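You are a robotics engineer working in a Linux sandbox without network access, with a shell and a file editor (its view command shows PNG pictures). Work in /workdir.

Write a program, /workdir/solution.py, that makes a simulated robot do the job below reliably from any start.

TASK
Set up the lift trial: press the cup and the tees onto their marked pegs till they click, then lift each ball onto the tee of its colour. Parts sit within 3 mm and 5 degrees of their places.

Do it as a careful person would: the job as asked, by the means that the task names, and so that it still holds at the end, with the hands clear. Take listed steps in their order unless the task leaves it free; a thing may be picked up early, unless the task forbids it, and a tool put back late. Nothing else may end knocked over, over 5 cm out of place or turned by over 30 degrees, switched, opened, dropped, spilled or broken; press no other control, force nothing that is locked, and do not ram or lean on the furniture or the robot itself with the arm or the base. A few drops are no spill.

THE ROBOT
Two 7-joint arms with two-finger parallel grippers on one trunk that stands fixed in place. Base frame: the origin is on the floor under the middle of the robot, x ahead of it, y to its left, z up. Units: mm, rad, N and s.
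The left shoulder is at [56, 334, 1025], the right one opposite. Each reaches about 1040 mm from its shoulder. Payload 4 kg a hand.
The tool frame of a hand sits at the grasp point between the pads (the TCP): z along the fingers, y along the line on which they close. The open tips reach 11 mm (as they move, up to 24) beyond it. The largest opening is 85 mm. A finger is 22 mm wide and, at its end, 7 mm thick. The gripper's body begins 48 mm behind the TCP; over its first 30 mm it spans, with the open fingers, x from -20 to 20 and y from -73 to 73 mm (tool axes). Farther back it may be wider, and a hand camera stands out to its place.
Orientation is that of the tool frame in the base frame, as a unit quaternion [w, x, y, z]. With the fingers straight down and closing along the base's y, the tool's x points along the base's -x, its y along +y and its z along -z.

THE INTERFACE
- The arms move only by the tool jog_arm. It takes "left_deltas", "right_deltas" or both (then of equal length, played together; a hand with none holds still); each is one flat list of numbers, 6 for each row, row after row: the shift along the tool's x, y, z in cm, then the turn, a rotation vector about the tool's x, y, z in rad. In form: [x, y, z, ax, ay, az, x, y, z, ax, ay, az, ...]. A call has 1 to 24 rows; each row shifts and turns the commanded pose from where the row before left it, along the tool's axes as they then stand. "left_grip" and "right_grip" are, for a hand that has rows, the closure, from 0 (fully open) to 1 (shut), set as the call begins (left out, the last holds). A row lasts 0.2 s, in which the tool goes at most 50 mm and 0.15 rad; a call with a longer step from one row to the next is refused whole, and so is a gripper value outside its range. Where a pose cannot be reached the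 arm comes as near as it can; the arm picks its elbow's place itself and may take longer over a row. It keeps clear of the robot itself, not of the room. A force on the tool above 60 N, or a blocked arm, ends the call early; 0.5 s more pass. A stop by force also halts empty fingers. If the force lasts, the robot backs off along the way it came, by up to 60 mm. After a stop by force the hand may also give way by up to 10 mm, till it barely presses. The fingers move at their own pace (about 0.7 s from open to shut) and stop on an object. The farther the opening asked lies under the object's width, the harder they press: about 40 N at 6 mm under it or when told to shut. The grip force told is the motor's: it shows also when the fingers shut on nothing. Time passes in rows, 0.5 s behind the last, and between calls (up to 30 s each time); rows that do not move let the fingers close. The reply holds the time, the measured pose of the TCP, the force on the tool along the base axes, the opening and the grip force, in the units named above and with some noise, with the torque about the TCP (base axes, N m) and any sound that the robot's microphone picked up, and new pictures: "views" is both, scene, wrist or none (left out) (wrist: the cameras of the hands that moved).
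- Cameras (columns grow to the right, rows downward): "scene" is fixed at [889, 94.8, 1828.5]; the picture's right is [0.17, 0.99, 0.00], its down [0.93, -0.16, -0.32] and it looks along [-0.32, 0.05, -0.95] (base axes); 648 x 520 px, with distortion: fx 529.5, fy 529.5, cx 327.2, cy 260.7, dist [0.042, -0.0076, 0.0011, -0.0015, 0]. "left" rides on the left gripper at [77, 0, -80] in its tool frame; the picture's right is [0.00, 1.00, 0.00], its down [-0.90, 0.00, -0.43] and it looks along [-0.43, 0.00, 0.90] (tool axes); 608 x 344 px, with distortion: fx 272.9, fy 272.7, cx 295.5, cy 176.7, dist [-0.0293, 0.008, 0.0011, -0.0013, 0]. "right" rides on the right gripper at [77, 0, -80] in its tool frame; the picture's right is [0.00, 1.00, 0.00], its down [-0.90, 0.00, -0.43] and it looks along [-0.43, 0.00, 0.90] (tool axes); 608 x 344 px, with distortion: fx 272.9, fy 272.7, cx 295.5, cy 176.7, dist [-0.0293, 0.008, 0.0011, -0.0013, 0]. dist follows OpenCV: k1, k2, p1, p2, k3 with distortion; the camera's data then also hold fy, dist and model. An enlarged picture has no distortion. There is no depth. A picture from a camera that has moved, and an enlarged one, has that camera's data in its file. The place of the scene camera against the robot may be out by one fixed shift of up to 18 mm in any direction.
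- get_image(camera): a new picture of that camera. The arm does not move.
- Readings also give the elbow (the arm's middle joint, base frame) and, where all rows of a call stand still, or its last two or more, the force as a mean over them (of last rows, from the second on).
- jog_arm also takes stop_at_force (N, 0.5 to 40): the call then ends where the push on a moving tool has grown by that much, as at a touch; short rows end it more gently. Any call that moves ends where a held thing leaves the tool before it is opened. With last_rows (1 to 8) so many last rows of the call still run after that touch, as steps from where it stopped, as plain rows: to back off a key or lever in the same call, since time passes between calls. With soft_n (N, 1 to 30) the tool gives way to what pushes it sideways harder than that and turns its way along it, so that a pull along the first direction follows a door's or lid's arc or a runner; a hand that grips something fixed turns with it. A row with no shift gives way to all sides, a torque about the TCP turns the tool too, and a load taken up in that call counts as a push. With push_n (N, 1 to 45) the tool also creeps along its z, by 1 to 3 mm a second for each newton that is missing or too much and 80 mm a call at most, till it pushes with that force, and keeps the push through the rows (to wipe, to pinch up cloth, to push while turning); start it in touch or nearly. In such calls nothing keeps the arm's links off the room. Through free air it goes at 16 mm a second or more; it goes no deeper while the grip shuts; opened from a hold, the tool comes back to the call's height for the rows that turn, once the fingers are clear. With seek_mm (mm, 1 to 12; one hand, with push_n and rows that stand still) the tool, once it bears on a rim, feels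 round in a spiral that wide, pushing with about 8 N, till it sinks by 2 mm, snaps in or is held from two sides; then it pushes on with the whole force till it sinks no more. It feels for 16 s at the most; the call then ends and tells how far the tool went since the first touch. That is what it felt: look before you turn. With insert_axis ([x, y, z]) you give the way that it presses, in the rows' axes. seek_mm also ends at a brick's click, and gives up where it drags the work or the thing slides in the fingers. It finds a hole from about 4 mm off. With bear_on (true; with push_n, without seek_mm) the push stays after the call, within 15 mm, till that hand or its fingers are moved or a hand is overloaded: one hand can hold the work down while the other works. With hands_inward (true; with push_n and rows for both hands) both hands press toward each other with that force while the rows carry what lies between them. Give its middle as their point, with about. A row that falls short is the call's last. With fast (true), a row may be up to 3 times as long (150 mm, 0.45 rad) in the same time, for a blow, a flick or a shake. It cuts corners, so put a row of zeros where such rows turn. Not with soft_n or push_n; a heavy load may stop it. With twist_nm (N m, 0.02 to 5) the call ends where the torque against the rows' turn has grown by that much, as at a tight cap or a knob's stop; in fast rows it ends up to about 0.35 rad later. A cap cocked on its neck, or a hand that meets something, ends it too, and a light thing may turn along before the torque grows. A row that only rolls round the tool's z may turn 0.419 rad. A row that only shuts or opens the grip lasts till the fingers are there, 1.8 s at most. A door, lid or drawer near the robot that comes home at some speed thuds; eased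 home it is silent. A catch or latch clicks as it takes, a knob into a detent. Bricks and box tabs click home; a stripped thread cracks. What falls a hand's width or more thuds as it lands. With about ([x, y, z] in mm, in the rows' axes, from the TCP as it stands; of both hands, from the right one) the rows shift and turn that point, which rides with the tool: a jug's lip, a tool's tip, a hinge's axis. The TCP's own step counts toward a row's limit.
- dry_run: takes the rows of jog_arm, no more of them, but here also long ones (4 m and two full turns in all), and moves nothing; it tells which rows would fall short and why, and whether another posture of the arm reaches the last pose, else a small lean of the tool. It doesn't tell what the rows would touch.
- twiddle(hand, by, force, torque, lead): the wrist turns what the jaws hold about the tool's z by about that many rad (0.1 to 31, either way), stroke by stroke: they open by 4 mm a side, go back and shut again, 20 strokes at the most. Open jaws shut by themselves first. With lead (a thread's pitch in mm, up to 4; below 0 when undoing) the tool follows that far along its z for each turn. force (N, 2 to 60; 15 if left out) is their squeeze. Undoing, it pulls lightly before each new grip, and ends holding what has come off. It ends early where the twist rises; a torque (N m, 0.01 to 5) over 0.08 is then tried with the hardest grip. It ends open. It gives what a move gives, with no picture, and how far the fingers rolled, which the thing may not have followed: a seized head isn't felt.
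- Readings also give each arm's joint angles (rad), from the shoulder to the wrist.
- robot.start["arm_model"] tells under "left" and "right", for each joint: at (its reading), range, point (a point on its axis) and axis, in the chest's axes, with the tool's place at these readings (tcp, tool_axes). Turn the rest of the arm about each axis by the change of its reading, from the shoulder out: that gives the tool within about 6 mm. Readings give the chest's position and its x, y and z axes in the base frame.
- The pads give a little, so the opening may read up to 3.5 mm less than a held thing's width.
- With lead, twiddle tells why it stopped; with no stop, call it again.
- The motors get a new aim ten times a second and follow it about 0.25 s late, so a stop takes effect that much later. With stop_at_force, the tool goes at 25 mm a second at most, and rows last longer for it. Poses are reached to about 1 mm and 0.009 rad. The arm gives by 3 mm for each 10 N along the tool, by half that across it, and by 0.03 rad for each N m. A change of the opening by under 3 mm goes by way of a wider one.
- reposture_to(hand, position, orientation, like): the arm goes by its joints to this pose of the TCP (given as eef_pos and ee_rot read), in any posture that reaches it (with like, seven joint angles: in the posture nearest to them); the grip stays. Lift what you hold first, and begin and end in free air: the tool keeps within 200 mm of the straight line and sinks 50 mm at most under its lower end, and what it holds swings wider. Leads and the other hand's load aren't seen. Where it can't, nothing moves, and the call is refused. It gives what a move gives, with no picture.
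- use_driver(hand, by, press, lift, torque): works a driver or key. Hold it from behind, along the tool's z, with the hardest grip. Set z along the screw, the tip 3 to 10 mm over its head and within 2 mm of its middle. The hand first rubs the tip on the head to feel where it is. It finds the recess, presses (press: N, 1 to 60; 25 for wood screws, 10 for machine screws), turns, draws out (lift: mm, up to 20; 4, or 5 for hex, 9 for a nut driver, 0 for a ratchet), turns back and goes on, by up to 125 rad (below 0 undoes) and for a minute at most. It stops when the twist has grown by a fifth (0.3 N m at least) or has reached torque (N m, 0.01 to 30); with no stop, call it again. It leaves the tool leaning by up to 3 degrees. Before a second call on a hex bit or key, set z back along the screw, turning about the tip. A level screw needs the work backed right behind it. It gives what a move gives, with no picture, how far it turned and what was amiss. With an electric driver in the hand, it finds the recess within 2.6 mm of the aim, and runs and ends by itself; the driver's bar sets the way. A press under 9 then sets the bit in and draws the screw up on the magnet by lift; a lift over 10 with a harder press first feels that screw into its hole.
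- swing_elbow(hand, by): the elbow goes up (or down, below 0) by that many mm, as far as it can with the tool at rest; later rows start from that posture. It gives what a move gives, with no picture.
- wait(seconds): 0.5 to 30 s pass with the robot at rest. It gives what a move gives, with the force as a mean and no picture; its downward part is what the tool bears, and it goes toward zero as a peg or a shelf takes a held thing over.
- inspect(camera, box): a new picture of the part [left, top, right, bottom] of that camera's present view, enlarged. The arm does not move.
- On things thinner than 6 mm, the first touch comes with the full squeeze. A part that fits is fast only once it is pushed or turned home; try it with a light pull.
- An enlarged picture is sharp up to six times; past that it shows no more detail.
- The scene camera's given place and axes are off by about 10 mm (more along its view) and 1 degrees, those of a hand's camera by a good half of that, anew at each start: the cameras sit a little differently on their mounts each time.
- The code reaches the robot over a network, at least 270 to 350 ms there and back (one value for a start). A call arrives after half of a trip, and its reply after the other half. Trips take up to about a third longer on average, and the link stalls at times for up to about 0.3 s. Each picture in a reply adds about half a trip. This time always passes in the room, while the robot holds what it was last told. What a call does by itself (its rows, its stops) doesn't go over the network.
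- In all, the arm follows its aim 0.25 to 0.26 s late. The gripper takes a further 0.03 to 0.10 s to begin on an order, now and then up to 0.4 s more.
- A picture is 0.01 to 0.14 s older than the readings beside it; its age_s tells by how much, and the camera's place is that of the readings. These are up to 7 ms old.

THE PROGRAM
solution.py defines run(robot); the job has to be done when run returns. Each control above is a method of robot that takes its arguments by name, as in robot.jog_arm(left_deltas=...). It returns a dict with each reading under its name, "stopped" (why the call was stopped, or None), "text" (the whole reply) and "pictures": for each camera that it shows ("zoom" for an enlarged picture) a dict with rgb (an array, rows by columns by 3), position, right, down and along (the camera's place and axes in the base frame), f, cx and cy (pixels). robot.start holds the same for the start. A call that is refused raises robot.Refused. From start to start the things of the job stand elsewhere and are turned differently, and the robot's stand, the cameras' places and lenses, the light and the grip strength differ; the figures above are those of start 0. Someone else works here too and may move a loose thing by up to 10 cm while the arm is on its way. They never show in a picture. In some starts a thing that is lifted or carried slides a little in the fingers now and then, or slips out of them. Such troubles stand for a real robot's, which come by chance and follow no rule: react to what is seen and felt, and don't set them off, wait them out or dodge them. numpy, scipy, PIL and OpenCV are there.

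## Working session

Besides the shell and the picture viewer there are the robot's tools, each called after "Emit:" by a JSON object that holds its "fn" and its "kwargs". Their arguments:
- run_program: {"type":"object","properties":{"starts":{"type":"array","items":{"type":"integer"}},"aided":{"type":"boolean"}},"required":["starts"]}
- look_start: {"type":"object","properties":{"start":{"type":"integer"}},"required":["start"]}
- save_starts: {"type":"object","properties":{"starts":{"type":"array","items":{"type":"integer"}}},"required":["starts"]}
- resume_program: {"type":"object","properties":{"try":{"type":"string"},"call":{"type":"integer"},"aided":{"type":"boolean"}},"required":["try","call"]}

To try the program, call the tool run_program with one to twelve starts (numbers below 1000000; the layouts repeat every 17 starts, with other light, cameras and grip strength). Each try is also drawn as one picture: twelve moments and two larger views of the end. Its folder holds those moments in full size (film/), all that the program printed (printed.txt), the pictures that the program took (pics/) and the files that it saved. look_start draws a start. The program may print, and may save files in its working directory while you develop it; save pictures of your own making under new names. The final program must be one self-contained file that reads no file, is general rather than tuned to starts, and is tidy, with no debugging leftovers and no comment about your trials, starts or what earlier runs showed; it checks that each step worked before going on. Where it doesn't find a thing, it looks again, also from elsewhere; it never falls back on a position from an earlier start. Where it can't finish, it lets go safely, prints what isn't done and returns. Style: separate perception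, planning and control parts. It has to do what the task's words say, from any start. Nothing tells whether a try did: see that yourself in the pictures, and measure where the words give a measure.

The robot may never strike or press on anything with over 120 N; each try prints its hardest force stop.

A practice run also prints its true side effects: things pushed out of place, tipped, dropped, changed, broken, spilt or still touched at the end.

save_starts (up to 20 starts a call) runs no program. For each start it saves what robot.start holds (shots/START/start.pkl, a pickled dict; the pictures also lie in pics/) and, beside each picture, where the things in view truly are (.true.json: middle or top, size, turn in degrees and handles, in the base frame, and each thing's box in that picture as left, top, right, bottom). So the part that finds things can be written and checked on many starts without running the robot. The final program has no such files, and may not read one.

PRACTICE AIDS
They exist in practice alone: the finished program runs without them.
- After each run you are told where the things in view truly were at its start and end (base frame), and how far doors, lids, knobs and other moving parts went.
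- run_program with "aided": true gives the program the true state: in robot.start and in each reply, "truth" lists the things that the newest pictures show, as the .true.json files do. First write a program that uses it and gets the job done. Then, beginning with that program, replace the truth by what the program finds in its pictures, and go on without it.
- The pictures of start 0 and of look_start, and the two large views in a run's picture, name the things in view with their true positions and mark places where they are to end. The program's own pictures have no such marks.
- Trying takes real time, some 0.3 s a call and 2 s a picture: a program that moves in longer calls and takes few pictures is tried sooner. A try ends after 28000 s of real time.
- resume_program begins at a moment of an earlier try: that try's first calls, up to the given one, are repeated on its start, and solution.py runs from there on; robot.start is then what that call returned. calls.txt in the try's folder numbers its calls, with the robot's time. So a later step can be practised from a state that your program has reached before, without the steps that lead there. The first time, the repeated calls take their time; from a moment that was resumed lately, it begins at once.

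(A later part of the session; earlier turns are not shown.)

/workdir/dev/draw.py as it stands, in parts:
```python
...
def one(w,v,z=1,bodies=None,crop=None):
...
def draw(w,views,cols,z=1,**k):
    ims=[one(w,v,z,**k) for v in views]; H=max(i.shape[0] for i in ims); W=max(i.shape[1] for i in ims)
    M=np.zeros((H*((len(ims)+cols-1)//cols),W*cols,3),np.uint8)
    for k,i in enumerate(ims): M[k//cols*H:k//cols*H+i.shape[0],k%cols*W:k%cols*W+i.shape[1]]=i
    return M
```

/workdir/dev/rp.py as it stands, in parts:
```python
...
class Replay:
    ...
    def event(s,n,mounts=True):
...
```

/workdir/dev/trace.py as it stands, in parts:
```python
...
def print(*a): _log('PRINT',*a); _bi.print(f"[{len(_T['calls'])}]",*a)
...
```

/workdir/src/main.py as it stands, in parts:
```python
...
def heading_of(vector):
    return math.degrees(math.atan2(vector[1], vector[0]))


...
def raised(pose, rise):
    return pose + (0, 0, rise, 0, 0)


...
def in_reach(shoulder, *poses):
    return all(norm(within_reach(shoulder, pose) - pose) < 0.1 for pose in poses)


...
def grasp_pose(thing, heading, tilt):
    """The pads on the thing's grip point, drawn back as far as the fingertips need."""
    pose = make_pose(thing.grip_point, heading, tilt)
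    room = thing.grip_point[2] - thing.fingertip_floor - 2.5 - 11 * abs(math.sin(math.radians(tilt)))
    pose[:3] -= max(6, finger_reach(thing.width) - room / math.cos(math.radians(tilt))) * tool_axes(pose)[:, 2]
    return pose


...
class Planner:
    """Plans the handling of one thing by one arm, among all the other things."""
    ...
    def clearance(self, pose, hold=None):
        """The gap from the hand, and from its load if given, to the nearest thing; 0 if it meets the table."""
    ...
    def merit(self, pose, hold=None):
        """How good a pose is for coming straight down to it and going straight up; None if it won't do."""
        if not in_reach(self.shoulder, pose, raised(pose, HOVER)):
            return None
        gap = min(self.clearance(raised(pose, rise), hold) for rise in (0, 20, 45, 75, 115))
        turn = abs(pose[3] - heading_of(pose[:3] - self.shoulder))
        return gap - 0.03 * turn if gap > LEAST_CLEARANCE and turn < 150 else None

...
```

```bash
cd /workdir && cat dev/tl.sh dev/faults.py dev/trace.py dev/rp.py dev/draw.py; dev/tl.sh 014_start100 100 135 260
```

```text
#!/bin/bash
# tl.sh run from to : trace lines for calls from..to
awk -v a=$2 -v b=$3 '{s=$0; sub(/^\[ */,"",s); n=s+0; if(n>=a&&n<=b) print}' /workdir/runs/$1/trace.txt | grep -v fit_board | sed -E "s/'(left|right)_grip'/g/; s/'stop_at_force'/saf/; s/ q $//; s/(None )+/- /g" | cut -c1-${4:-230}


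# ---------------- development add-on: drops things on purpose to exercise the recovery ----------------
_F={'rng':None,'n':{}}
P_PART,P_BALL,MOST=0.6,0.0,1
_follow=Arm.follow
def _follow2(s,route,opening=None,**o):
    if _F['rng'] is None: _F['rng']=np.random.default_rng(int(abs(np.sum(s.robot.start['left_eef_pos'])*10)))
    rng=_F['rng']
    if s.load and len(route)>2 and _F['n'].get(s.load.name,0)<MOST and rng.random()<(P_BALL if isinstance(s.load,Ball) else P_PART):
        _F['n'][s.load.name]=_F['n'].get(s.load.name,0)+1
        poses=[s.pose]
        for p in route: poses+=between(poses[-1],p,LOADED_STEP)
        rows=s.rows(poses[1:])[:24]; k=int(rng.integers(1,len(rows)))
        _log('DROP',s.load.name,k,len(rows))
        s.jog(rows[:k])
        s.jog(rows[k:k+2],opening=s.load.width+14)
        s.jog([STILL],opening=0)
        raise Setback('drop did not work')
    return _follow(s,route,opening,**o)
Arm.follow=_follow2


# ---------------- development add-on (not part of the final program) ----------------
import pickle as _pk, time as _tm, traceback as _tb, builtins as _bi
_T={'calls':[],'views':[],'events':[],'truth':{},'time':0.0}
_out=[]
def _log(*a): _out.append(f"[{len(_T['calls']):3d} t={_T['time']:5.1f}] "+' '.join(str(x) for x in a))
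def print(*a): _log('PRINT',*a); _bi.print(f"[{len(_T['calls'])}]",*a)
def _note(r):
    if 'time' in r: _T['time']=r['time']
    tr=r.get('truth')
    if not tr: return
    balls=[t for t in tr if t['name']=='practice ball']
    if len(balls)==5:
        for c,t in zip(TEE_HEIGHTS,balls): _T['truth'][c+' ball']=t
    else:
        for c in TEE_HEIGHTS: _T['truth'].pop(c+' ball',None)
    for t in tr:
        if t['name'].endswith('tee'): _T['truth'][t['name']]=t
        if t['name']=='catch cup': _T['truth']['cup']=t
        if t['name']=='trial board': _T['truth']['board']=t
def _err(b):
    if b.origin is None: return b.name+':?'
    t=_T['truth'].get(b.name)
    if not t: return f"{b.name}:{np.round(b.middle,1).tolist()}"+('' if b.upright else f" axis {np.round(b.axis,2).tolist()}")
    return f"{b.name}:{np.round(b.middle-t['centre'],1).tolist()}"+('' if b.upright and (t['tilt']<1 or 'ball' in b.name) else f" axis {np.round(b.axis,2).tolist()} true tilt {t['tilt']}")
class _Proxy:
    def __init__(s,r): s._r=r; s.start=r.start; s.Refused=r.Refused; _note(r.start)
    def __getattr__(s,n):
        def f(**k):
            try: r=getattr(s._r,n)(**k)
            except s.Refused as e: _log('REFUSED',n,str(e)[:300]); raise
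            _note(r)
            if n!='dry_run' or True: _T['calls'].append((n,k,{a:b for a,b in r.items() if a!='pictures'}))
            std=('time','left_','right_','chest','left joints','right joints')
            ex=[l for l in r['text'].split('\n') if not l.startswith(std)]
            if n=='jog_arm':
                side='left' if 'left_deltas' in k else 'right'
                o={a:(round(b,2) if isinstance(b,float) else b) for a,b in k.items() if not a.endswith(('deltas','axis'))}
                _log('jog',side,len(k[side+'_deltas'])//6,o,r[side+'_eef_pos'],'gap',r[side+'_finger_gap'],'F',r[side+'_wrist_force'],'q',np.round(np.array(r[side+'_joint angles'])[[2,4,5,6]],1).tolist() if len(k[side+'_deltas'])>30 else '',*[e[:110] for e in ex])
            elif n=='reposture_to': _log(n,k['hand'],r[k['hand']+'_eef_pos'],r[k['hand']+'_joint angles'],*[e[:200] for e in ex])
            elif n=='dry_run' and 'short' in r['text']: _log(n,r['text'][:160])
            elif r.get('heard'): _log(n,'heard',r['heard'])
            return r
        return f
def _state(w): return {b.name:(b.origin,b.axis,b.placed,b.hint) for b in (w.board,*w.discs,*w.things)}
_vi=View.__init__
def _vinit(s,pic,cam,solids):
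    _vi(s,pic,cam,solids); s.id=len(_T['views'])
    _T['views'].append(dict(pic={a:b for a,b in pic.items() if a!='rgb'},cam=cam.name,solids=solids,whites=list(cam.whites),truth=dict(_T['truth']),call=len(_T['calls'])))
    _T.setdefault('cams',{})[cam.name]=cam
View.__init__=_vinit
def _wrap(name,report):
    f=getattr(World,name)
    def g(w,*a,**k):
        enc=lambda x: ('view',x.id) if isinstance(x,View) else ('body',x.name) if isinstance(x,Body) else [enc(y) for y in x] if isinstance(x,list) else ('cam',x.name) if isinstance(x,Camera) else None if isinstance(x,Group) else x
        ev=dict(name=name,args=[enc(x) for x in a],kw={p:enc(q) for p,q in k.items()},state=_state(w),table=w.table,mounts={n:c.mount.copy() for n,c in _T['cams'].items()},truth=dict(_T['truth']),call=len(_T['calls']))
        _T['events'].append(ev); n=len(_T['events'])-1; t0=_tm.process_time()
        r=f(w,*a,**k); _log(f"ev{n} {name} {r} {_tm.process_time()-t0:.1f}s",report(w,ev,*a,**k)); return r
    setattr(World,name,g)
def _changed(w,ev,*a,**k):
    return ' '.join(_err(b) for b in w.things if b.origin is not ev['state'][b.name][0] and not (b.placed and ev['state'][b.name][2]))
def _m(w,bs,vs):
    m=w.match(bs,vs); return 'None' if m is None else f'{m:.2f}'
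_wrap('update',lambda w,ev,vs,**k:_changed(w,ev)+' | board '+_m(w,w.marks(),vs)+' | '+' '.join(_m(w,[b],vs) if b.origin is not None else '?' for b in w.things))
_wrap('refine',lambda w,ev,t,vs:_err(t)+' match '+_m(w,[t],vs)+f" moved {np.round(t.origin-ev['state'][t.name][0],1).tolist()}")
_wrap('refine_held',lambda w,ev,t,v,ax:_err(t)+' match '+_m(w,[t],[v])+f" moved {np.round(ax.T@(t.origin-ev['state'][t.name][0]),1).tolist()} axis {np.round(t.axis,3).tolist()}")
_wrap('calibrate',lambda w,ev,vs,sv:(f"{_err(w.board)} table {w.table:.1f} match {_m(w,w.discs,vs)} {_m(w,w.discs,[sv])} "+' '.join(f"{n} {np.round(c.mount[:3],1).tolist()}{np.round(c.mount[3:],4).tolist()}" for n,c in _T['cams'].items())) if w.board.origin is not None else '')
_wrap('fit_board',lambda w,ev,vs,*a,**k:f"moved {np.round(w.board.middle-(ev['state']['board'][0]+150*ev['state']['board'][1]),1).tolist()}")
_pp=Job.put_in_place
def _pp2(j,t): _log('=====',t.name); _pp(j,t)
Job.put_in_place=_pp2
_run=run
def run(robot):
    try: _run(_Proxy(robot))
    except BaseException: _log(_tb.format_exc()); raise
    finally:
        _log('cpu',_tm.process_time()); _T.pop('cams',None)
        open('trace.txt','w').write('\n'.join(_out)+'\n'); _pk.dump(_T,open('trace.pkl','wb'))
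import sys,pickle,glob,time; sys.path.insert(0,'/workdir/src'); sys.path.insert(0,'/workdir/dev')
from main import *
import main
from PIL import Image
from draw import draw,one
np.set_printoptions(precision=2,suppress=True,linewidth=200)
class Replay:
    def __init__(s,run):
        s.dir=run if '/' in run else glob.glob(f'/workdir/runs/{run}')[0]; s.T=pickle.load(open(s.dir+'/trace.pkl','rb')); s.cams={n:Camera(n) for n in ('right','left','scene')}
        s.files={n:sorted((f for f in glob.glob(f'{s.dir}/pics/*_{n}.png') if not f.split('/')[-1].startswith('000')),key=lambda f:int(f.split('/')[-1].split('_')[0])) for n in s.cams}
    def file(s,i):
        v=s.T['views'][i]; k=sum(u['cam']==v['cam'] for u in s.T['views'][:i]); return s.files[v['cam']][k]
    def view(s,i):
        v=s.T['views'][i]; pic=dict(v['pic'],rgb=np.array(Image.open(s.file(i)).convert('RGB')))
        c=s.cams[v['cam']]; c.whites=list(v['whites'][:-1]); x=View(pic,c,v['solids']); x.id=i; return x
    def event(s,n,mounts=True):
        e=s.T['events'][n]; w=World(); B={b.name:b for b in (w.board,*w.discs,*w.things)}
        for k,(o,a,p,h) in e['state'].items(): b=B[k]; b.origin,b.axis,b.placed,b.hint=o,a,p,h
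        w.table=e['table']
        if mounts:
            for k,m in e['mounts'].items(): s.cams[k].mount=m.copy()
        def dec(x):
            if isinstance(x,list): return [dec(y) for y in x]
            if isinstance(x,tuple) and len(x)==2 and isinstance(x[0],str): return s.view(x[1]) if x[0]=='view' else B[x[1]] if x[0]=='body' else s.cams[x[1]]
            return x
        s.B=B; s.e=e
        return w,[dec(x) for x in e['args']],{k:dec(x) for k,x in e['kw'].items()}
    def events(s,name): return [i for i,e in enumerate(s.T['events']) if e['name']==name]
def ms(c): return c.mount*[1,1,1,1000,1000,1000]
import numpy as np,cv2
def rgb_of(v): return np.clip(cv2.cvtColor(cv2.merge([v.hue,v.saturation,v.value]),cv2.COLOR_HSV2RGB)*215,0,255).astype(np.uint8)
def one(w,v,z=1,bodies=None,crop=None):
    im=cv2.resize(rgb_of(v),None,fx=z,fy=z,interpolation=cv2.INTER_CUBIC)
    P=lambda p:np.round((np.clip(p,-3000,3000)+.5)*z-.5).astype(np.int32)
    for p in v.patches(): cv2.polylines(im,[P(p.pixels)],True,(0,200,255),1)
    for b in bodies or (*w.discs,*w.things):
        if b.origin is None: continue
        pts,n,off=v.edges(b,w.others(b),3)
        if not len(pts): continue
        px=v.project(pts)
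        for p,o,nn in zip(px,off,n):
            x,y=P(p); im[y:y+max(1,z//2),x:x+max(1,z//2)]=(255,0,255) if np.isnan(o) else (0,255,0) if abs(o)<1.5 else (255,255,0)
    if crop: im=im[crop[1]*z:crop[3]*z,crop[0]*z:crop[2]*z]
    return im
def draw(w,views,cols,z=1,**k):
    ims=[one(w,v,z,**k) for v in views]; H=max(i.shape[0] for i in ims); W=max(i.shape[1] for i in ims)
    M=np.zeros((H*((len(ims)+cols-1)//cols),W*cols,3),np.uint8)
    for k,i in enumerate(ims): M[k//cols*H:k//cols*H+i.shape[0],k%cols*W:k%cols*W+i.shape[1]]=i
    return M
[100 t=205.8] ev29 update - 0.1s  | board 0.98 | - 0.95 0.95 - None
[100 t=205.8] ev30 refine True 0.0s yellow tee:[0.0, 0.8, 0.2] match 0.99 moved [0.4, -0.3, -0.2]
[101 t=207.9] jog right 2 {} [614.8, 106.8, 792.3] gap 41.1 F [0.2, -0.1, 0.1]
[102 t=209.3] jog right 1 {g: 1.0} [614.9, 106.8, 792.5] gap 27.5 F [-0.1, 0.4, -0.4]
[103 t=209.3] DROP yellow tee 6 8
[104 t=211.8] jog right 6 {} [676.5, 62.7, 834.7] gap 27.5 F [0.3, -0.7, -0.4] q [-0.2, 0.3, 0.4, -0.2]
[105 t=213.1] jog right 2 {g: 0.51} [692.7, 52.5, 833.8] gap 42.3 F [0.7, -0.5, 0.0]
[106 t=214.5] jog right 1 {g: 1.0} [692.5, 52.1, 833.9] gap 0.0 F [0.2, 0.6, 1.0]
[106 t=214.5] PRINT Setback: the yellow tee slipped out of the fingers.
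[107 t=215.8] jog right 2 {} [690.6, 50.7, 883.5] gap 0.0 F [0.5, 0.6, 0.7]
[108 t=218.2] ===== yellow tee
[109 t=219.4] jog right 2 {} [691.5, 51.7, 958.0] gap 0.0 F [-0.4, 0.0, -0.2]
[110 t=223.1] jog right 14 {g: 0.0} [500.7, -432.9, 1025.0] gap 84.5 F [0.1, 0.5, -0.1] q [-0.2, -0.3, 0.6, 0.6]
[111 t=224.2] reposture_to right [500.6, -433.1, 1025.0] [-0.539, 0.075, -0.195, 2.0, -0.295, 0.59, 0.553]
[112 t=224.2] ev31 update - 0.4s  | board 0.98 | 0.92 0.88 0.90 0.91 0.94 - ? 0.94 0.98 0.98
[114 t=228.4] jog left 10 {g: 0.0} [606.2, 86.7, 958.6] gap 85.0 F [-0.1, 0.9, 0.5] q [-0.4, -0.0, 0.7, 0.6]
[117 t=231.8] jog left 8 {g: 0.0} [533.7, 60.6, 957.7] gap 85.0 F [-0.1, -0.4, 0.5] q [0.9, 0.1, 0.3, -0.8]
[119 t=231.8] ev32 update - 0.9s yellow tee:[1.6, -0.7, -0.6] axis [-1.0, 0.02, -0.07] true tilt 92 | board 0.84 | 0.94 0.93 0.88 0.92 0.91 0.70 0.70 0.93 0.90 0.96 0.95
[121 t=237.4] jog left 8 {g: 0.0} [605.1, 86.5, 959.2] gap 85.0 F [0.1, 0.3, 0.0] q [-0.4, -0.0, 0.7, 0.5]
[124 t=240.8] jog left 8 {g: 0.0} [535.5, 59.5, 958.5] gap 85.0 F [0.0, 0.4, 0.8] q [0.9, 0.1, 0.3, -0.8]
[125 t=240.8] ev33 update - 0.3s  | board 0.82 | 0.95 0.95 0.89 0.95 0.89 0.68 0.71 0.92 0.88 0.97 0.94
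[126 t=244.7] jog left 10 {g: 0.0} [502.5, 427.6, 1023.4] gap 85.0 F [0.2, 0.5, 0.4] q [0.5, -0.4, 0.6, 0.6]
[127 t=247.3] reposture_to left [502.3, 427.4, 1023.1] [-0.356, 0.068, -0.024, 2.016, -0.307, 0.574, 0.553]
[127 t=247.3] PRINT Setback: there is no way to take the yellow tee.
[128 t=249.7] ===== yellow tee
[130 t=253.3] jog left 10 {g: 0.0} [607.1, 87.1, 960.5] gap 85.0 F [0.5, -0.5, 0.3] q [-0.3, -0.1, 0.7, 0.6]
[133 t=256.8] jog left 8 {g: 0.0} [533.7, 58.7, 958.3] gap 85.0 F [0.3, 0.4, 0.4] q [1.0, -0.0, 0.3, -0.7]
[134 t=256.8] ev34 update - 0.3s  | board 0.82 | 0.97 0.97 0.92 0.95 0.92 0.68 0.75 0.93 0.88 0.97 0.93
[135 t=261.0] jog left 11 {g: 0.0} [498.9, 430.2, 1024.9] gap 85.0 F [0.7, 0.2, -0.1] q [0.9, -0.4, 0.6, 0.7]
```

```bash
cd /workdir && dev/tl.sh 014_start100 160 215 200; cat > /tmp/a.py <<'E'
from rp import *
R=Replay('014_start100')
w,args,kw=R.event(33)
t=w.tees['yellow']
print(t.origin,t.axis,t.grip_point,w.table,w.board.origin,w.board.axis)
Image.fromarray(draw(w,args[0],1,2)).save('/workdir/v/a.png')
for sh in ([56,-334,1025],[56,334,1025]):
    P=Planner(w,np.array(sh,float),t)
    for h in heading_of(t.axis)+np.arange(-360,361,180):
        for tilt in range(-40,41,20):
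            pose=grasp_pose(t,h,tilt)
            print(sh[1],pose,in_reach(P.shoulder,pose),[round(P.clearance(raised(pose,r)),1) for r in (0,20,45)],P.merit(pose)) if abs(h-heading_of(pose[:3]-P.shoulder))<190 else 0
E
dev/py /tmp/a.py
```

```text
[160 t=307.9] jog left 8 {g: 0.0} [535.7, 60.5, 957.8] gap 85.0 F [0.5, 0.6, -0.3] q [0.9, 0.1, 0.3, -0.8]
[161 t=307.9] ev37 update - 0.2s  | board 0.81 | 0.97 0.97 0.90 0.95 0.90 0.68 0.72 0.94 0.88 0.97 0.94
[162 t=312.4] jog left 10 {g: 0.0} [500.1, 430.2, 1024.3] gap 85.0 F [0.2, 0.7, -0.1] q [0.4, -0.4, 0.6, 0.6]
[163 t=314.9] reposture_to left [500.1, 430.6, 1023.5] [-0.471, 0.072, -0.138, 2.009, -0.281, 0.581, 0.529]
[163 t=314.9] PRINT Setback: there is no way to take the yellow tee.
[164 t=317.3] ===== green tee
[166 t=323.1] jog right 16 {g: 0.52} [580.0, 17.5, 867.0] gap 40.9 F [-0.2, -0.6, 0.1] q [-0.1, 0.3, 0.3, -0.3]
[168 t=323.1] ev38 update - 0.3s  | board 0.99 | 0.92 0.88 0.90 0.90 0.94 0.81 - 0.69 0.94 0.92 0.98
[168 t=323.1] ev39 refine True 0.1s green tee:[0.6, 1.1, -0.1] match 1.00 moved [-0.2, 0.5, -0.0]
[169 t=327.6] jog right 2 {saf: 8} [577.8, 19.0, 817.1] gap 40.9 F [-1.1, 0.1, 0.3]
[170 t=327.6] ev40 update - 0.1s  | board 0.98 | - 0.63 0.97 - None
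[170 t=327.6] ev41 refine True 0.1s green tee:[0.8, 0.8, -0.0] match 1.00 moved [0.2, -0.3, 0.0]
[171 t=329.6] jog right 2 {} [580.0, 18.0, 817.3] gap 40.9 F [-0.2, -0.1, 0.0]
[172 t=330.8] jog right 1 {g: 1.0} [579.6, 18.5, 817.8] gap 27.6 F [0.6, 0.3, -0.4]
[173 t=330.8] DROP green tee 2 9
[174 t=332.4] jog right 2 {} [580.2, 18.4, 842.4] gap 27.6 F [0.5, 0.0, -0.7]
[175 t=333.9] jog right 2 {g: 0.51} [617.9, 10.4, 848.3] gap 42.5 F [-0.1, 0.6, 0.0]
[176 t=335.3] jog right 1 {g: 1.0} [617.4, 10.5, 847.9] gap 0.0 F [0.7, 0.3, 0.1]
[176 t=335.3] PRINT Setback: the green tee slipped out of the fingers.
[177 t=336.5] jog right 2 {} [617.1, 10.7, 898.3] gap 0.0 F [-0.1, 0.4, -0.4]
[178 t=338.8] ===== green tee
[179 t=340.0] jog right 2 {} [617.7, 10.8, 958.9] gap 0.0 F [0.1, 1.0, -1.3]
[180 t=343.2] jog right 12 {g: 0.0} [500.2, -432.6, 1023.0] gap 85.4 F [0.3, -0.1, 0.4] q [-0.2, -0.3, 0.6, 0.5]
[181 t=344.4] reposture_to right [500.3, -432.5, 1023.0] [-0.571, 0.079, -0.232, 2.005, -0.286, 0.581, 0.546]
[182 t=344.4] ev42 update - 0.3s  | board 0.98 | 0.93 0.88 0.91 0.90 0.94 - 0.90 ? 0.98 0.98
[184 t=349.4] jog left 11 {g: 0.0} [564.6, 47.9, 958.8] gap 85.0 F [-0.3, 0.5, 0.8] q [-0.4, -0.0, 0.7, 0.6]
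[187 t=352.8] jog left 8 {g: 0.0} [501.8, 28.2, 958.8] gap 85.0 F [0.3, -0.5, 0.9] q [0.9, 0.2, 0.3, -0.8]
[189 t=352.8] ev43 update - 0.7s green tee:[-0.1, -0.6, -0.1] | board 0.84 | 0.95 0.94 0.90 0.94 0.92 0.71 0.69 0.95 0.97 0.94 0.96
[191 t=359.5] jog left 8 {g: 0.52} [581.8, 18.2, 866.1] gap 40.8 F [-1.1, -0.4, -0.4] q [-0.0, 0.0, 0.2, -0.0]
[193 t=359.5] ev44 update - 0.3s  | board 0.79 | 0.91 0.91 0.89 0.90 0.95 - 0.57 0.93 0.97 0.98 0.98
[193 t=359.5] ev45 refine True 0.1s green tee:[0.1, -0.8, -0.1] match 0.99 moved [0.2, -0.1, 0.0]
[194 t=362.2] jog left 2 {} [581.7, 21.5, 868.2] gap 40.4 F [0.8, -0.5, 0.5]
[195 t=365.1] jog left 2 {saf: 8} [582.3, 21.3, 817.4] gap 40.4 F [0.1, 0.0, 0.3]
[196 t=365.1] ev46 update - 0.1s  | board 0.66 | - 0.54 0.88 0.98 - None
[196 t=365.1] ev47 refine True 0.1s green tee:[0.0, -0.8, -0.3] match 0.98 moved [-0.1, -0.1, -0.2]
[197 t=367.2] jog left 1 {g: 1.0} [582.4, 21.3, 817.8] gap 27.6 F [0.2, 0.1, -1.2]
[199 t=370.4] jog left 9 {} [688.0, 41.3, 856.6] gap 27.6 F [0.9, -0.3, -0.8] q [-0.0, 0.0, 0.4, -0.0]
[201 t=370.4] ev48 refine_held True 0.1s green tee:[0.6, -1.1, -1.1] match 0.99 moved [-1.2, 0.9, -0.1] axis [0.007, -0.001, 1.0]
[201 t=370.4] ev49 update - 0.2s  | board 0.80 | 0.94 0.93 0.90 0.91 0.94 0.77 0.58 0.95 0.99 0.93 0.98
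[202 t=373.6] jog left 3 {} [733.3, 18.1, 856.4] gap 27.6 F [0.9, -0.2, -0.1]
[203 t=374.9] jog left 1 {saf: 8} [732.5, 18.5, 843.9] gap 27.6 F [1.0, -0.1, 0.7]
[204 t=376.2] jog left 2 {} [732.5, 18.8, 845.3] gap 27.6 F [0.3, 0.5, -0.4]
[205 t=377.4] jog left 2 {} [733.7, 17.7, 844.8] gap 27.6 F [0.2, 0.0, -0.3]
[206 t=378.7] jog left 2 {} [732.8, 17.5, 844.9] gap 27.6 F [0.9, -0.1, 0.9]
[207 t=382.3] jog left 4 {'push_n': 25, 'seek_mm': 4} [732.7, 18.1, 828.9] gap 27.6 F [0.5, 0.1, 1.0] q  the left tool went since the first touch: [-0.3, 0.6, -0.8] heard: snap stopped in row 4 (left 
[208 t=383.5] jog left 1 {g: 0.52} [732.7, 18.0, 828.8] gap 41.4 F [0.3, 0.3, -0.1]
[209 t=385.5] jog left 2 {} [733.6, 18.5, 876.2] gap 41.4 F [0.6, -0.2, -0.3]
[209 t=385.5] ===== blue tee
[211 t=388.5] jog left 2 {} [732.8, 16.9, 960.0] gap 41.4 F [1.3, -0.6, -1.6]
[212 t=391.9] jog left 13 {g: 0.0} [498.5, 433.2, 1024.5] gap 85.0 F [-0.1, -0.3, -0.5] q [0.0, -0.3, 0.6, 0.6]
[213 t=393.5] reposture_to left [498.9, 432.7, 1024.3] [-0.52, 0.07, -0.175, 2.012, -0.302, 0.581, 0.562]
[214 t=396.3] jog right 10 {g: 0.52} [704.0, -245.1, 892.3] gap 41.1 F [0.7, -1.1, 1.2] q [-0.1, 0.1, 0.4, -0.1]
[656.51  58.77 746.5 ] [-1.    0.02 -0.07] [600.16  59.78 742.46] 730.3817351056922 [731.45 134.52 741.68] [ 0.02 -1.    0.  ]
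-334 [611.87  59.57 756.41  -1.03 -40.  ] False [np.float64(1.3), np.float64(2.5), np.float64(3.9)] None
-334 [605.55  59.69 757.27  -1.03 -20.  ] False [np.float64(0.0), np.float64(0.2), np.float64(0.7)] None
-334 [600.16  59.78 754.96  -1.03   0.  ] True [np.float64(0.0), np.float64(0.0), np.float64(0.0)] None
-334 [594.77  59.88 757.27  -1.03  20.  ] True [np.float64(0.0), np.float64(0.0), np.float64(0.0)] None
-334 [588.45  59.99 756.41  -1.03  40.  ] True [np.float64(0.0), np.float64(0.0), np.float64(0.0)] None
-334 [588.45  59.99 756.41 178.97 -40.  ] True [np.float64(0.0), np.float64(0.0), np.float64(0.0)] None
-334 [594.77  59.88 757.27 178.97 -20.  ] True [np.float64(0.0), np.float64(0.0), np.float64(0.0)] None
-334 [600.16  59.78 754.96 178.97   0.  ] True [np.float64(0.0), np.float64(0.0), np.float64(0.0)] None
-334 [605.55  59.69 757.27 178.97  20.  ] False [np.float64(0.0), np.float64(0.2), np.float64(0.7)] None
-334 [611.87  59.57 756.41 178.97  40.  ] False [np.float64(1.3), np.float64(2.5), np.float64(3.9)] None
334 [ 588.45   59.99  756.41 -181.03  -40.  ] True [np.float64(0.0), np.float64(0.0), np.float64(0.0)] None
334 [ 594.77   59.88  757.27 -181.03  -20.  ] True [np.float64(0.0), np.float64(0.0), np.float64(0.0)] None
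334 [ 600.16   59.78  754.96 -181.03    0.  ] True [np.float64(0.0), np.float64(0.0), np.float64(0.0)] None
334 [ 605.55   59.69  757.27 -181.03   20.  ] True [np.float64(0.0), np.float64(0.2), np.float64(0.7)] None
334 [ 611.87   59.57  756.41 -181.03   40.  ] False [np.float64(1.3), np.float64(2.5), np.float64(3.9)] None
334 [611.87  59.57 756.41  -1.03 -40.  ] False [np.float64(1.3), np.float64(2.5), np.float64(3.9)] None
334 [605.55  59.69 757.27  -1.03 -20.  ] True [np.float64(0.0), np.float64(0.2), np.float64(0.7)] None
334 [600.16  59.78 754.96  -1.03   0.  ] True [np.float64(0.0), np.float64(0.0), np.float64(0.0)] None
334 [594.77  59.88 757.27  -1.03  20.  ] True [np.float64(0.0), np.float64(0.0), np.float64(0.0)] None
334 [588.45  59.99 756.41  -1.03  40.  ] True [np.float64(0.0), np.float64(0.0), np.float64(0.0)] None
```

View /workdir/v/a.png

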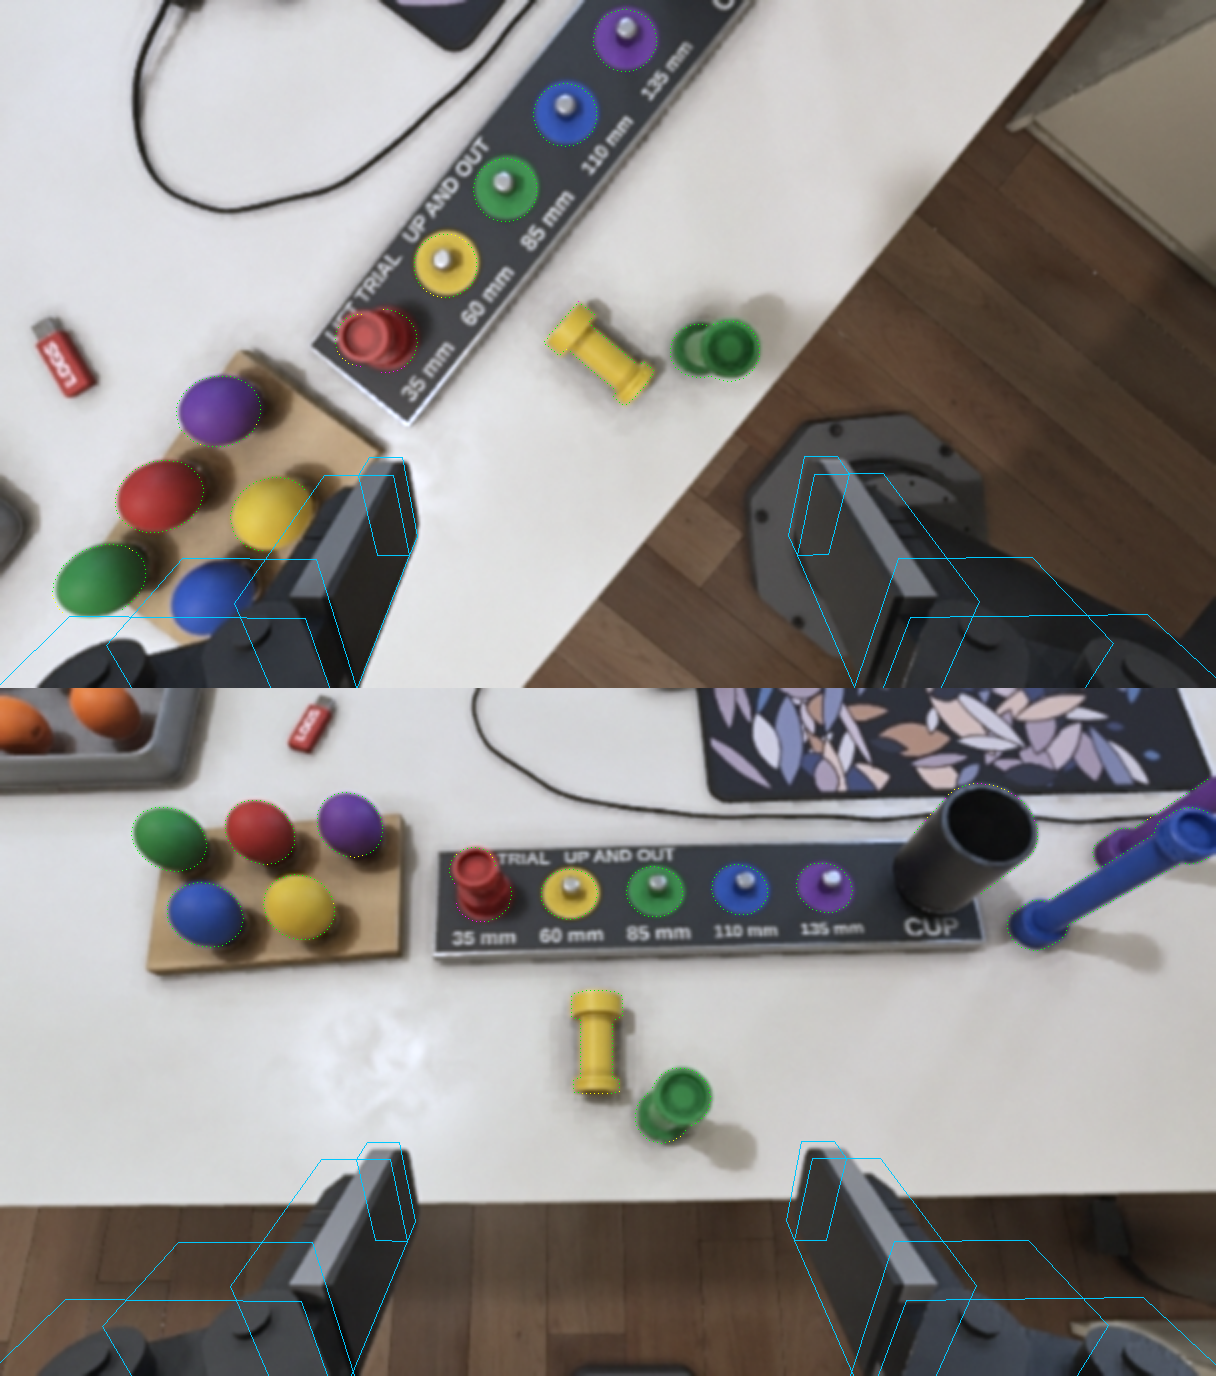

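```bash
cd /workdir && grep -n "PRINT\|DROP" runs/014_start16/trace.txt | cut -c1-150; dev/tl.sh 014_start16 58 112 210
```

```text
33:[ 43 t=117.5] DROP cup 6 8
37:[ 46 t=123.1] PRINT Setback: the cup slipped out of the fingers.
85:[101 t=245.2] PRINT The cup did not click.
96:[110 t=273.4] PRINT The cup did not click.
107:[119 t=301.6] PRINT The cup did not click.
113:[123 t=304.8] PRINT Setback: the cup does not go onto its peg.
175:[188 t=414.6] DROP yellow tee 8 13
179:[191 t=420.6] PRINT Setback: the yellow tee slipped out of the fingers.
238:[252 t=513.8] DROP blue tee 6 19
242:[255 t=519.3] PRINT Setback: the blue tee slipped out of the fingers.
284:[305 t=604.0] PRINT Setback: the board has moved.
445:[467 t=883.1] PRINT The lift trial is set up.
[ 59 t=140.6] ev12 update - 7.9s cup:[-0.4, -0.4, -0.5] axis [-0.51, 0.86, -0.01] true tilt 90 | board 0.96 | 0.95 0.93 0.96 0.95 0.93 0.92 0.95 0.93 0.94 0.97 0.77
[ 61 t=154.8] jog right 15 {g: 0.19} [613.2, -106.2, 812.2] gap 69.3 F [-0.7, -1.0, 0.2] q [-1.1, 0.6, 1.3, 1.6]
[ 63 t=154.8] ev13 update - 0.3s  | board 0.99 | 0.94 0.93 0.96 0.95 0.93 0.91 0.98 0.90 0.95 0.99 None
[ 63 t=154.8] ev14 refine True 0.1s cup:[0.4, -0.6, -2.1] axis [-0.5, 0.87, 0.01] true tilt 90 match 0.97 moved [0.6, -0.3, -2.3]
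[ 64 t=157.7] jog right 2 {} [614.4, -107.6, 811.3] gap 69.3 F [-0.3, -0.5, -1.2]
[ 65 t=160.6] jog right 2 {saf: 8} [615.4, -105.9, 761.7] gap 69.3 F [0.2, 0.0, 0.2]
[ 66 t=160.6] ev15 update - 0.1s  | board - | - 0.69 0.90 - 0.98 - None
[ 66 t=160.6] ev16 refine True 0.1s cup:[0.6, -1.1, -0.4] axis [-0.5, 0.86, 0.04] true tilt 90 match 0.78 moved [0.3, -0.4, 0.8]
[ 67 t=162.6] jog right 2 {} [615.8, -107.9, 762.9] gap 69.3 F [-0.1, 0.4, 0.0]
[ 68 t=164.6] jog right 1 {g: 1.0} [615.8, -107.9, 763.0] gap 55.7 F [-0.8, -0.1, 0.6]
[ 70 t=168.4] jog right 9 {} [625.5, -106.5, 786.8] gap 55.7 F [-0.1, -0.4, 0.0] q [-0.9, 0.6, 0.7, 0.9]
[ 71 t=172.6] jog right 20 {saf: 2.5} [625.1, -107.0, 763.6] gap 55.7 F [0.5, 0.8, 0.2] q [-0.9, 0.6, 0.6, 0.9] stopped in row 17 (right hand): the force on the tool changed by as much as was asked; the command
[ 72 t=174.0] jog right 1 {g: 0.19} [625.7, -106.4, 763.7] gap 69.2 F [0.4, 0.4, -0.1]
[ 73 t=175.2] jog right 2 {} [626.1, -107.4, 813.8] gap 69.2 F [-0.5, -0.7, -0.4]
[ 73 t=175.2] ===== cup
[ 74 t=177.1] jog right 4 {} [626.4, -107.2, 958.5] gap 69.2 F [0.0, -0.5, -0.6]
[ 75 t=180.3] jog right 12 {g: 0.0} [499.5, -429.3, 1024.0] gap 85.1 F [0.0, -0.3, -1.3] q [-1.0, -0.0, 0.6, 0.3]
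[ 76 t=183.4] reposture_to right [499.5, -429.0, 1023.9] [-0.621, 0.075, -0.298, 2.007, -0.264, 0.578, 0.518]
[ 77 t=183.4] ev17 update - 1.4s  | board 0.99 | 0.95 0.93 0.96 0.95 0.93 ? 0.97 0.95 0.98 0.98 0.98
[ 79 t=188.7] jog right 9 {g: 0.0} [594.2, -120.8, 958.2] gap 85.1 F [0.0, -0.1, -0.3] q [0.1, 0.3, 0.7, -0.7]
[ 82 t=192.3] jog right 8 {g: 0.0} [565.3, -186.2, 959.4] gap 85.1 F [0.8, -0.1, -0.3] q [-1.0, 0.2, 0.3, 0.5]
[ 84 t=192.3] ev18 update - 6.7s cup:[-0.8, 0.1, -0.5] axis [0.16, 0.99, 0.01] true tilt 90 | board 0.98 | 0.94 0.93 0.96 0.94 0.93 0.89 0.97 0.94 0.94 0.98 0.86
[ 86 t=206.2] jog right 15 {g: 0.19} [628.8, -99.4, 812.9] gap 69.3 F [0.7, -0.1, 0.5] q [-0.3, 0.7, 1.7, 0.7]
[ 88 t=206.2] ev19 update - 0.3s  | board 0.98 | 0.94 0.93 0.96 0.95 0.93 0.79 0.98 0.95 - 0.92 0.85
[ 88 t=206.2] ev20 refine True 0.1s cup:[-1.2, -0.3, 0.0] axis [0.16, 0.99, 0.01] true tilt 90 match 0.85 moved [-0.5, -0.4, 0.6]
[ 89 t=210.8] jog right 2 {saf: 8} [630.3, -101.1, 762.1] gap 69.3 F [0.8, -0.2, -0.6]
[ 90 t=212.3] jog right 2 {} [629.8, -100.5, 764.3] gap 69.3 F [-0.3, 0.3, -0.5]
[ 91 t=212.3] ev21 update - 0.1s  | board - | - 0.64 - None
[ 91 t=212.3] ev22 refine True 0.1s cup:[-5.6, 4.0, -4.3] axis [0.35, 0.92, 0.19] true tilt 90 match 0.72 moved [-10.5, 6.6, -10.5]
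[ 92 t=214.3] jog right 2 {} [629.5, -97.5, 762.9] gap 69.3 F [0.2, 0.1, -0.4]
[ 93 t=216.3] jog right 1 {g: 1.0} [629.9, -97.4, 763.4] gap 55.2 F [-0.2, 0.2, -0.7]
[ 95 t=221.8] jog right 19 {} [664.5, -153.4, 825.7] gap 55.2 F [0.4, 0.3, 0.1] q [0.7, 0.1, -0.3, -0.8]
[ 97 t=221.8] ev23 refine_held True 0.1s cup:[3.4, 4.6, 0.4] axis [0.01, -0.2, 0.98] true tilt 11 match 0.93 moved [-4.0, -0.4, 0.3] axis [0.009, -0.197, 0.98]
[ 97 t=221.8] ev24 update - 0.2s  | board 0.95 | 0.95 0.93 0.95 0.95 0.93 0.82 0.95 0.95 0.98 0.94 0.78
[ 98 t=225.1] jog right 4 {} [742.9, -161.0, 826.0] gap 55.2 F [-0.3, -1.3, 0.3]
[ 99 t=226.4] jog right 1 {saf: 8} [741.6, -160.8, 815.4] gap 55.2 F [0.1, -0.2, -0.9]
[100 t=227.7] jog right 2 {} [742.9, -161.4, 815.9] gap 55.2 F [-0.1, 0.0, -0.9]
[101 t=245.2] jog right 4 {'push_n': 25, 'seek_mm': 4} [748.7, -160.2, 813.4] gap 55.2 F [1.4, 2.1, 7.3] q  the right tool went since the first touch: [4.3, 0.3, -0.8]
[101 t=245.2] PRINT The cup did not click.
[102 t=246.8] jog right 1 {saf: 8} [746.0, -163.9, 822.0] gap 55.2 F [1.0, -0.7, -0.1]
[103 t=248.5] jog right 4 {} [666.0, -155.2, 830.2] gap 55.2 F [0.9, -0.8, 0.0]
[105 t=248.5] ev26 refine_held True 0.1s cup:[2.5, 3.9, 0.3] axis [-0.01, -0.19, 0.98] true tilt 10 match 0.94 moved [0.0, -0.2, -0.5] axis [-0.012, -0.191, 0.982]
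[105 t=248.5] ev27 update - 0.1s  | board 0.97 | 0.95 0.93 0.96 0.94 0.94 0.82 0.94 0.95 0.98 0.90 0.72
[106 t=251.8] jog right 4 {} [743.1, -161.4, 829.1] gap 55.2 F [0.9, 0.5, -1.7]
[107 t=253.2] jog right 1 {saf: 8} [742.0, -160.7, 815.2] gap 55.2 F [0.3, 0.3, -1.3]
[108 t=254.5] jog right 2 {} [742.0, -160.8, 814.9] gap 55.2 F [-0.1, -0.4, 0.9]
[109 t=255.8] jog right 2 {} [742.8, -161.6, 816.0] gap 55.2 F [-0.2, -0.4, -0.2]
[110 t=273.4] jog right 4 {'push_n': 25, 'seek_mm': 7} [745.7, -155.0, 814.0] gap 55.2 F [-0.8, -0.3, 6.9] q  the right tool went since the first touch: [1.3, 6.0, -0.3]
[110 t=273.4] PRINT The cup did not click.
[111 t=274.9] jog right 1 {saf: 8} [744.4, -156.3, 823.2] gap 55.2 F [0.7, 0.2, -0.9]
[112 t=276.6] jog right 4 {} [664.4, -154.5, 828.7] gap 55.2 F [1.0, 0.1, 0.7]
```

```bash
cd /workdir && grep -n "PRINT\|DROP" runs/014_start101/trace.txt | cut -c1-150; dev/tl.sh 014_start101 50 80 210
```

```text
34:[ 44 t=115.4] DROP cup 6 8
38:[ 47 t=121.4] PRINT Setback: the cup slipped out of the fingers.
79:[ 97 t=223.2] PRINT Setback: the cup does not sit in the fingers as it should.
190:[209 t=401.6] DROP blue tee 7 19
194:[212 t=407.7] PRINT Setback: the blue tee slipped out of the fingers.
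235:[256 t=477.0] DROP purple tee 13 19
239:[259 t=483.8] PRINT Setback: the purple tee slipped out of the fingers.
414:[443 t=800.1] PRINT The lift trial is set up.
[ 50 t=126.2] jog right 2 {} [671.6, -169.6, 956.8] gap 0.0 F [0.0, 0.2, -0.6]
[ 51 t=128.8] jog right 9 {g: 0.0} [499.9, -429.2, 1023.8] gap 85.3 F [-0.3, -1.2, -0.1] q [-0.2, -0.3, 0.6, 0.5]
[ 52 t=130.0] reposture_to right [500.0, -429.2, 1023.8] [-0.543, 0.07, -0.218, 2.014, -0.274, 0.571, 0.525]
[ 53 t=130.0] ev11 update - 1.9s  | board 0.99 | 0.89 0.91 0.90 0.92 0.90 ? 0.96 0.92 0.96 0.53 0.97
[ 55 t=135.5] jog right 8 {g: 0.0} [659.8, -212.8, 959.5] gap 85.3 F [0.6, -0.6, -0.1] q [0.3, 0.1, 0.7, -0.6]
[ 58 t=138.9] jog right 8 {g: 0.0} [620.5, -272.9, 957.6] gap 85.3 F [-0.6, 0.5, 0.0] q [-0.9, 0.1, 0.3, 0.6]
[ 60 t=138.9] ev12 update - 9.8s cup:[0.6, 1.6, 4.7] axis [0.56, -0.83, -0.02] true tilt 74 | board 0.94 | 0.88 0.91 0.90 0.92 0.88 0.67 0.97 0.93 0.96 0.73 0.86
[ 62 t=155.0] jog right 17 {g: 0.19} [700.9, -225.0, 822.1] gap 69.1 F [0.4, -0.3, 0.3] q [0.7, -0.1, 0.9, -1.3]
[ 64 t=155.0] ev13 update - 0.2s  | board 0.99 | 0.88 0.91 0.90 0.92 0.90 0.41 0.97 0.92 0.96 0.60 0.75
[ 64 t=155.0] ev14 refine True 0.1s cup:[0.6, 1.9, -1.6] axis [0.54, -0.81, 0.24] true tilt 74 match 0.91 moved [0.6, -0.5, -14.8]
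[ 65 t=157.8] jog right 2 {} [699.9, -223.9, 819.6] gap 69.1 F [0.4, 0.3, 0.1]
[ 66 t=160.6] jog right 2 {saf: 8} [699.8, -224.9, 770.5] gap 69.1 F [-0.5, -0.5, 0.4]
[ 67 t=160.6] ev15 update - 0.1s  | board - | - 0.67 - 0.66 0.74
[ 67 t=160.6] ev16 refine True 0.1s cup:[0.4, 1.7, -1.7] axis [0.52, -0.78, 0.33] true tilt 74 match 0.71 moved [0.3, -0.9, -3.0]
[ 68 t=162.5] jog right 2 {} [699.4, -224.3, 772.2] gap 69.1 F [0.1, 0.5, 1.3]
[ 69 t=164.4] jog right 1 {g: 1.0} [699.4, -224.3, 772.3] gap 55.2 F [-0.4, 0.7, 0.8]
[ 71 t=171.3] jog right 24 {} [633.8, -109.5, 886.1] gap 55.2 F [-0.2, -0.4, -0.6] q [-0.4, 0.2, 1.1, 1.0]
[ 72 t=173.6] jog right 7 {} [630.7, -102.5, 788.2] gap 55.2 F [0.3, -0.9, -0.7] q [-0.4, 0.2, 0.9, 1.1]
[ 73 t=177.9] jog right 20 {saf: 2.5} [630.9, -103.6, 763.5] gap 54.7 F [0.0, -0.3, 0.7] q [-0.4, 0.2, 0.9, 1.1] stopped in row 17 (right hand): the force on the tool changed by as much as was asked; the comman
[ 74 t=179.1] jog right 1 {g: 0.19} [631.0, -103.6, 763.5] gap 69.6 F [0.2, -0.3, -0.3]
[ 75 t=180.3] jog right 2 {} [628.9, -103.2, 810.8] gap 69.6 F [0.4, 0.1, -0.5]
[ 75 t=180.3] ===== cup
[ 76 t=181.9] jog right 4 {} [630.0, -103.9, 958.9] gap 69.6 F [0.2, 0.0, -0.6]
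[ 77 t=185.3] jog right 13 {g: 0.0} [501.8, -429.1, 1024.9] gap 85.2 F [-0.1, -0.7, 0.5] q [-0.2, -0.3, 0.6, 0.5]
[ 78 t=186.4] reposture_to right [502.1, -428.8, 1024.9] [-0.538, 0.077, -0.211, 1.997, -0.272, 0.592, 0.527]
[ 79 t=186.4] ev17 update - 1.7s  | board 0.99 | 0.90 0.90 0.90 0.92 0.90 ? 0.96 0.91 0.96 0.88 0.97
```

```bash
cd /workdir && cat > /tmp/a.py <<'E'
from rp import *
R=Replay('014_start16')
for i in (69,71,85,88,92,94,97,99):
    n,k,r=R.T['calls'][i]
    if 'right_ee_rot' in r:
        A=Rotation.from_quat(np.roll(r['right_ee_rot'],-1)).as_matrix(); print(i+1,n,'y',A[:,1],'z',A[:,2],r['right_finger_gap'])
for e in (18,20,22,23):
    w,args,kw=R.event(e); print(e,R.e['truth'].get('cup'))
ims=[]
for e in (20,22):
    w,args,kw=R.event(e); ims.append(one(w,args[1][0],1))
w,args,kw=R.event(23); ims.append(one(w,args[1],1))
w,args,kw=R.event(18); ims.append(one(w,args[0][0],1))
Image.fromarray(np.vstack([np.hstack(ims[:2]),np.hstack(ims[2:])])).save('/workdir/v/a.png')
E
dev/py /tmp/a.py
```

```text
70 jog_arm y [ 0.99 -0.17  0.  ] z [ 0.08  0.46 -0.88] 55.7
72 jog_arm y [ 0.99 -0.17  0.  ] z [ 0.08  0.46 -0.88] 69.2
86 jog_arm y [ 0.99 -0.16  0.  ] z [-0.08 -0.5  -0.86] 69.3
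89 jog_arm y [ 0.99 -0.16 -0.  ] z [-0.08 -0.49 -0.87] 69.3
93 jog_arm y [ 0.99 -0.16 -0.  ] z [-0.08 -0.49 -0.87] 55.2
95 jog_arm y [-0.09 -1.   -0.  ] z [ 0.75 -0.07 -0.66] 55.2
98 jog_arm y [-0.09 -1.    0.  ] z [ 0.77 -0.08 -0.64] 55.2
100 jog_arm y [-0.08 -1.   -0.  ] z [ 0.77 -0.06 -0.63] 55.2
18 {'name': 'catch cup', 'centre': [627.0, -123.0, 758.0], 'size': [56.0, 56.0, 66.0], 'yaw': 171.0, 'tilt': 90, 'foot_top_z': [727.0, 789.0]}
20 {'name': 'catch cup', 'centre': [627.0, -123.0, 758.0], 'size': [56.0, 56.0, 66.0], 'yaw': 171.0, 'tilt': 90, 'foot_top_z': [727.0, 789.0]}
22 {'name': 'catch cup', 'centre': [627.0, -123.0, 758.0], 'size': [56.0, 56.0, 66.0], 'yaw': 171.0, 'tilt': 90, 'foot_top_z': [727.0, 789.0]}
23 {'name': 'catch cup', 'centre': [665.0, -154.0, 798.0], 'size': [56.0, 56.0, 66.0], 'yaw': 167.0, 'tilt': 11, 'foot_top_z': [760.0, 837.0]}
```

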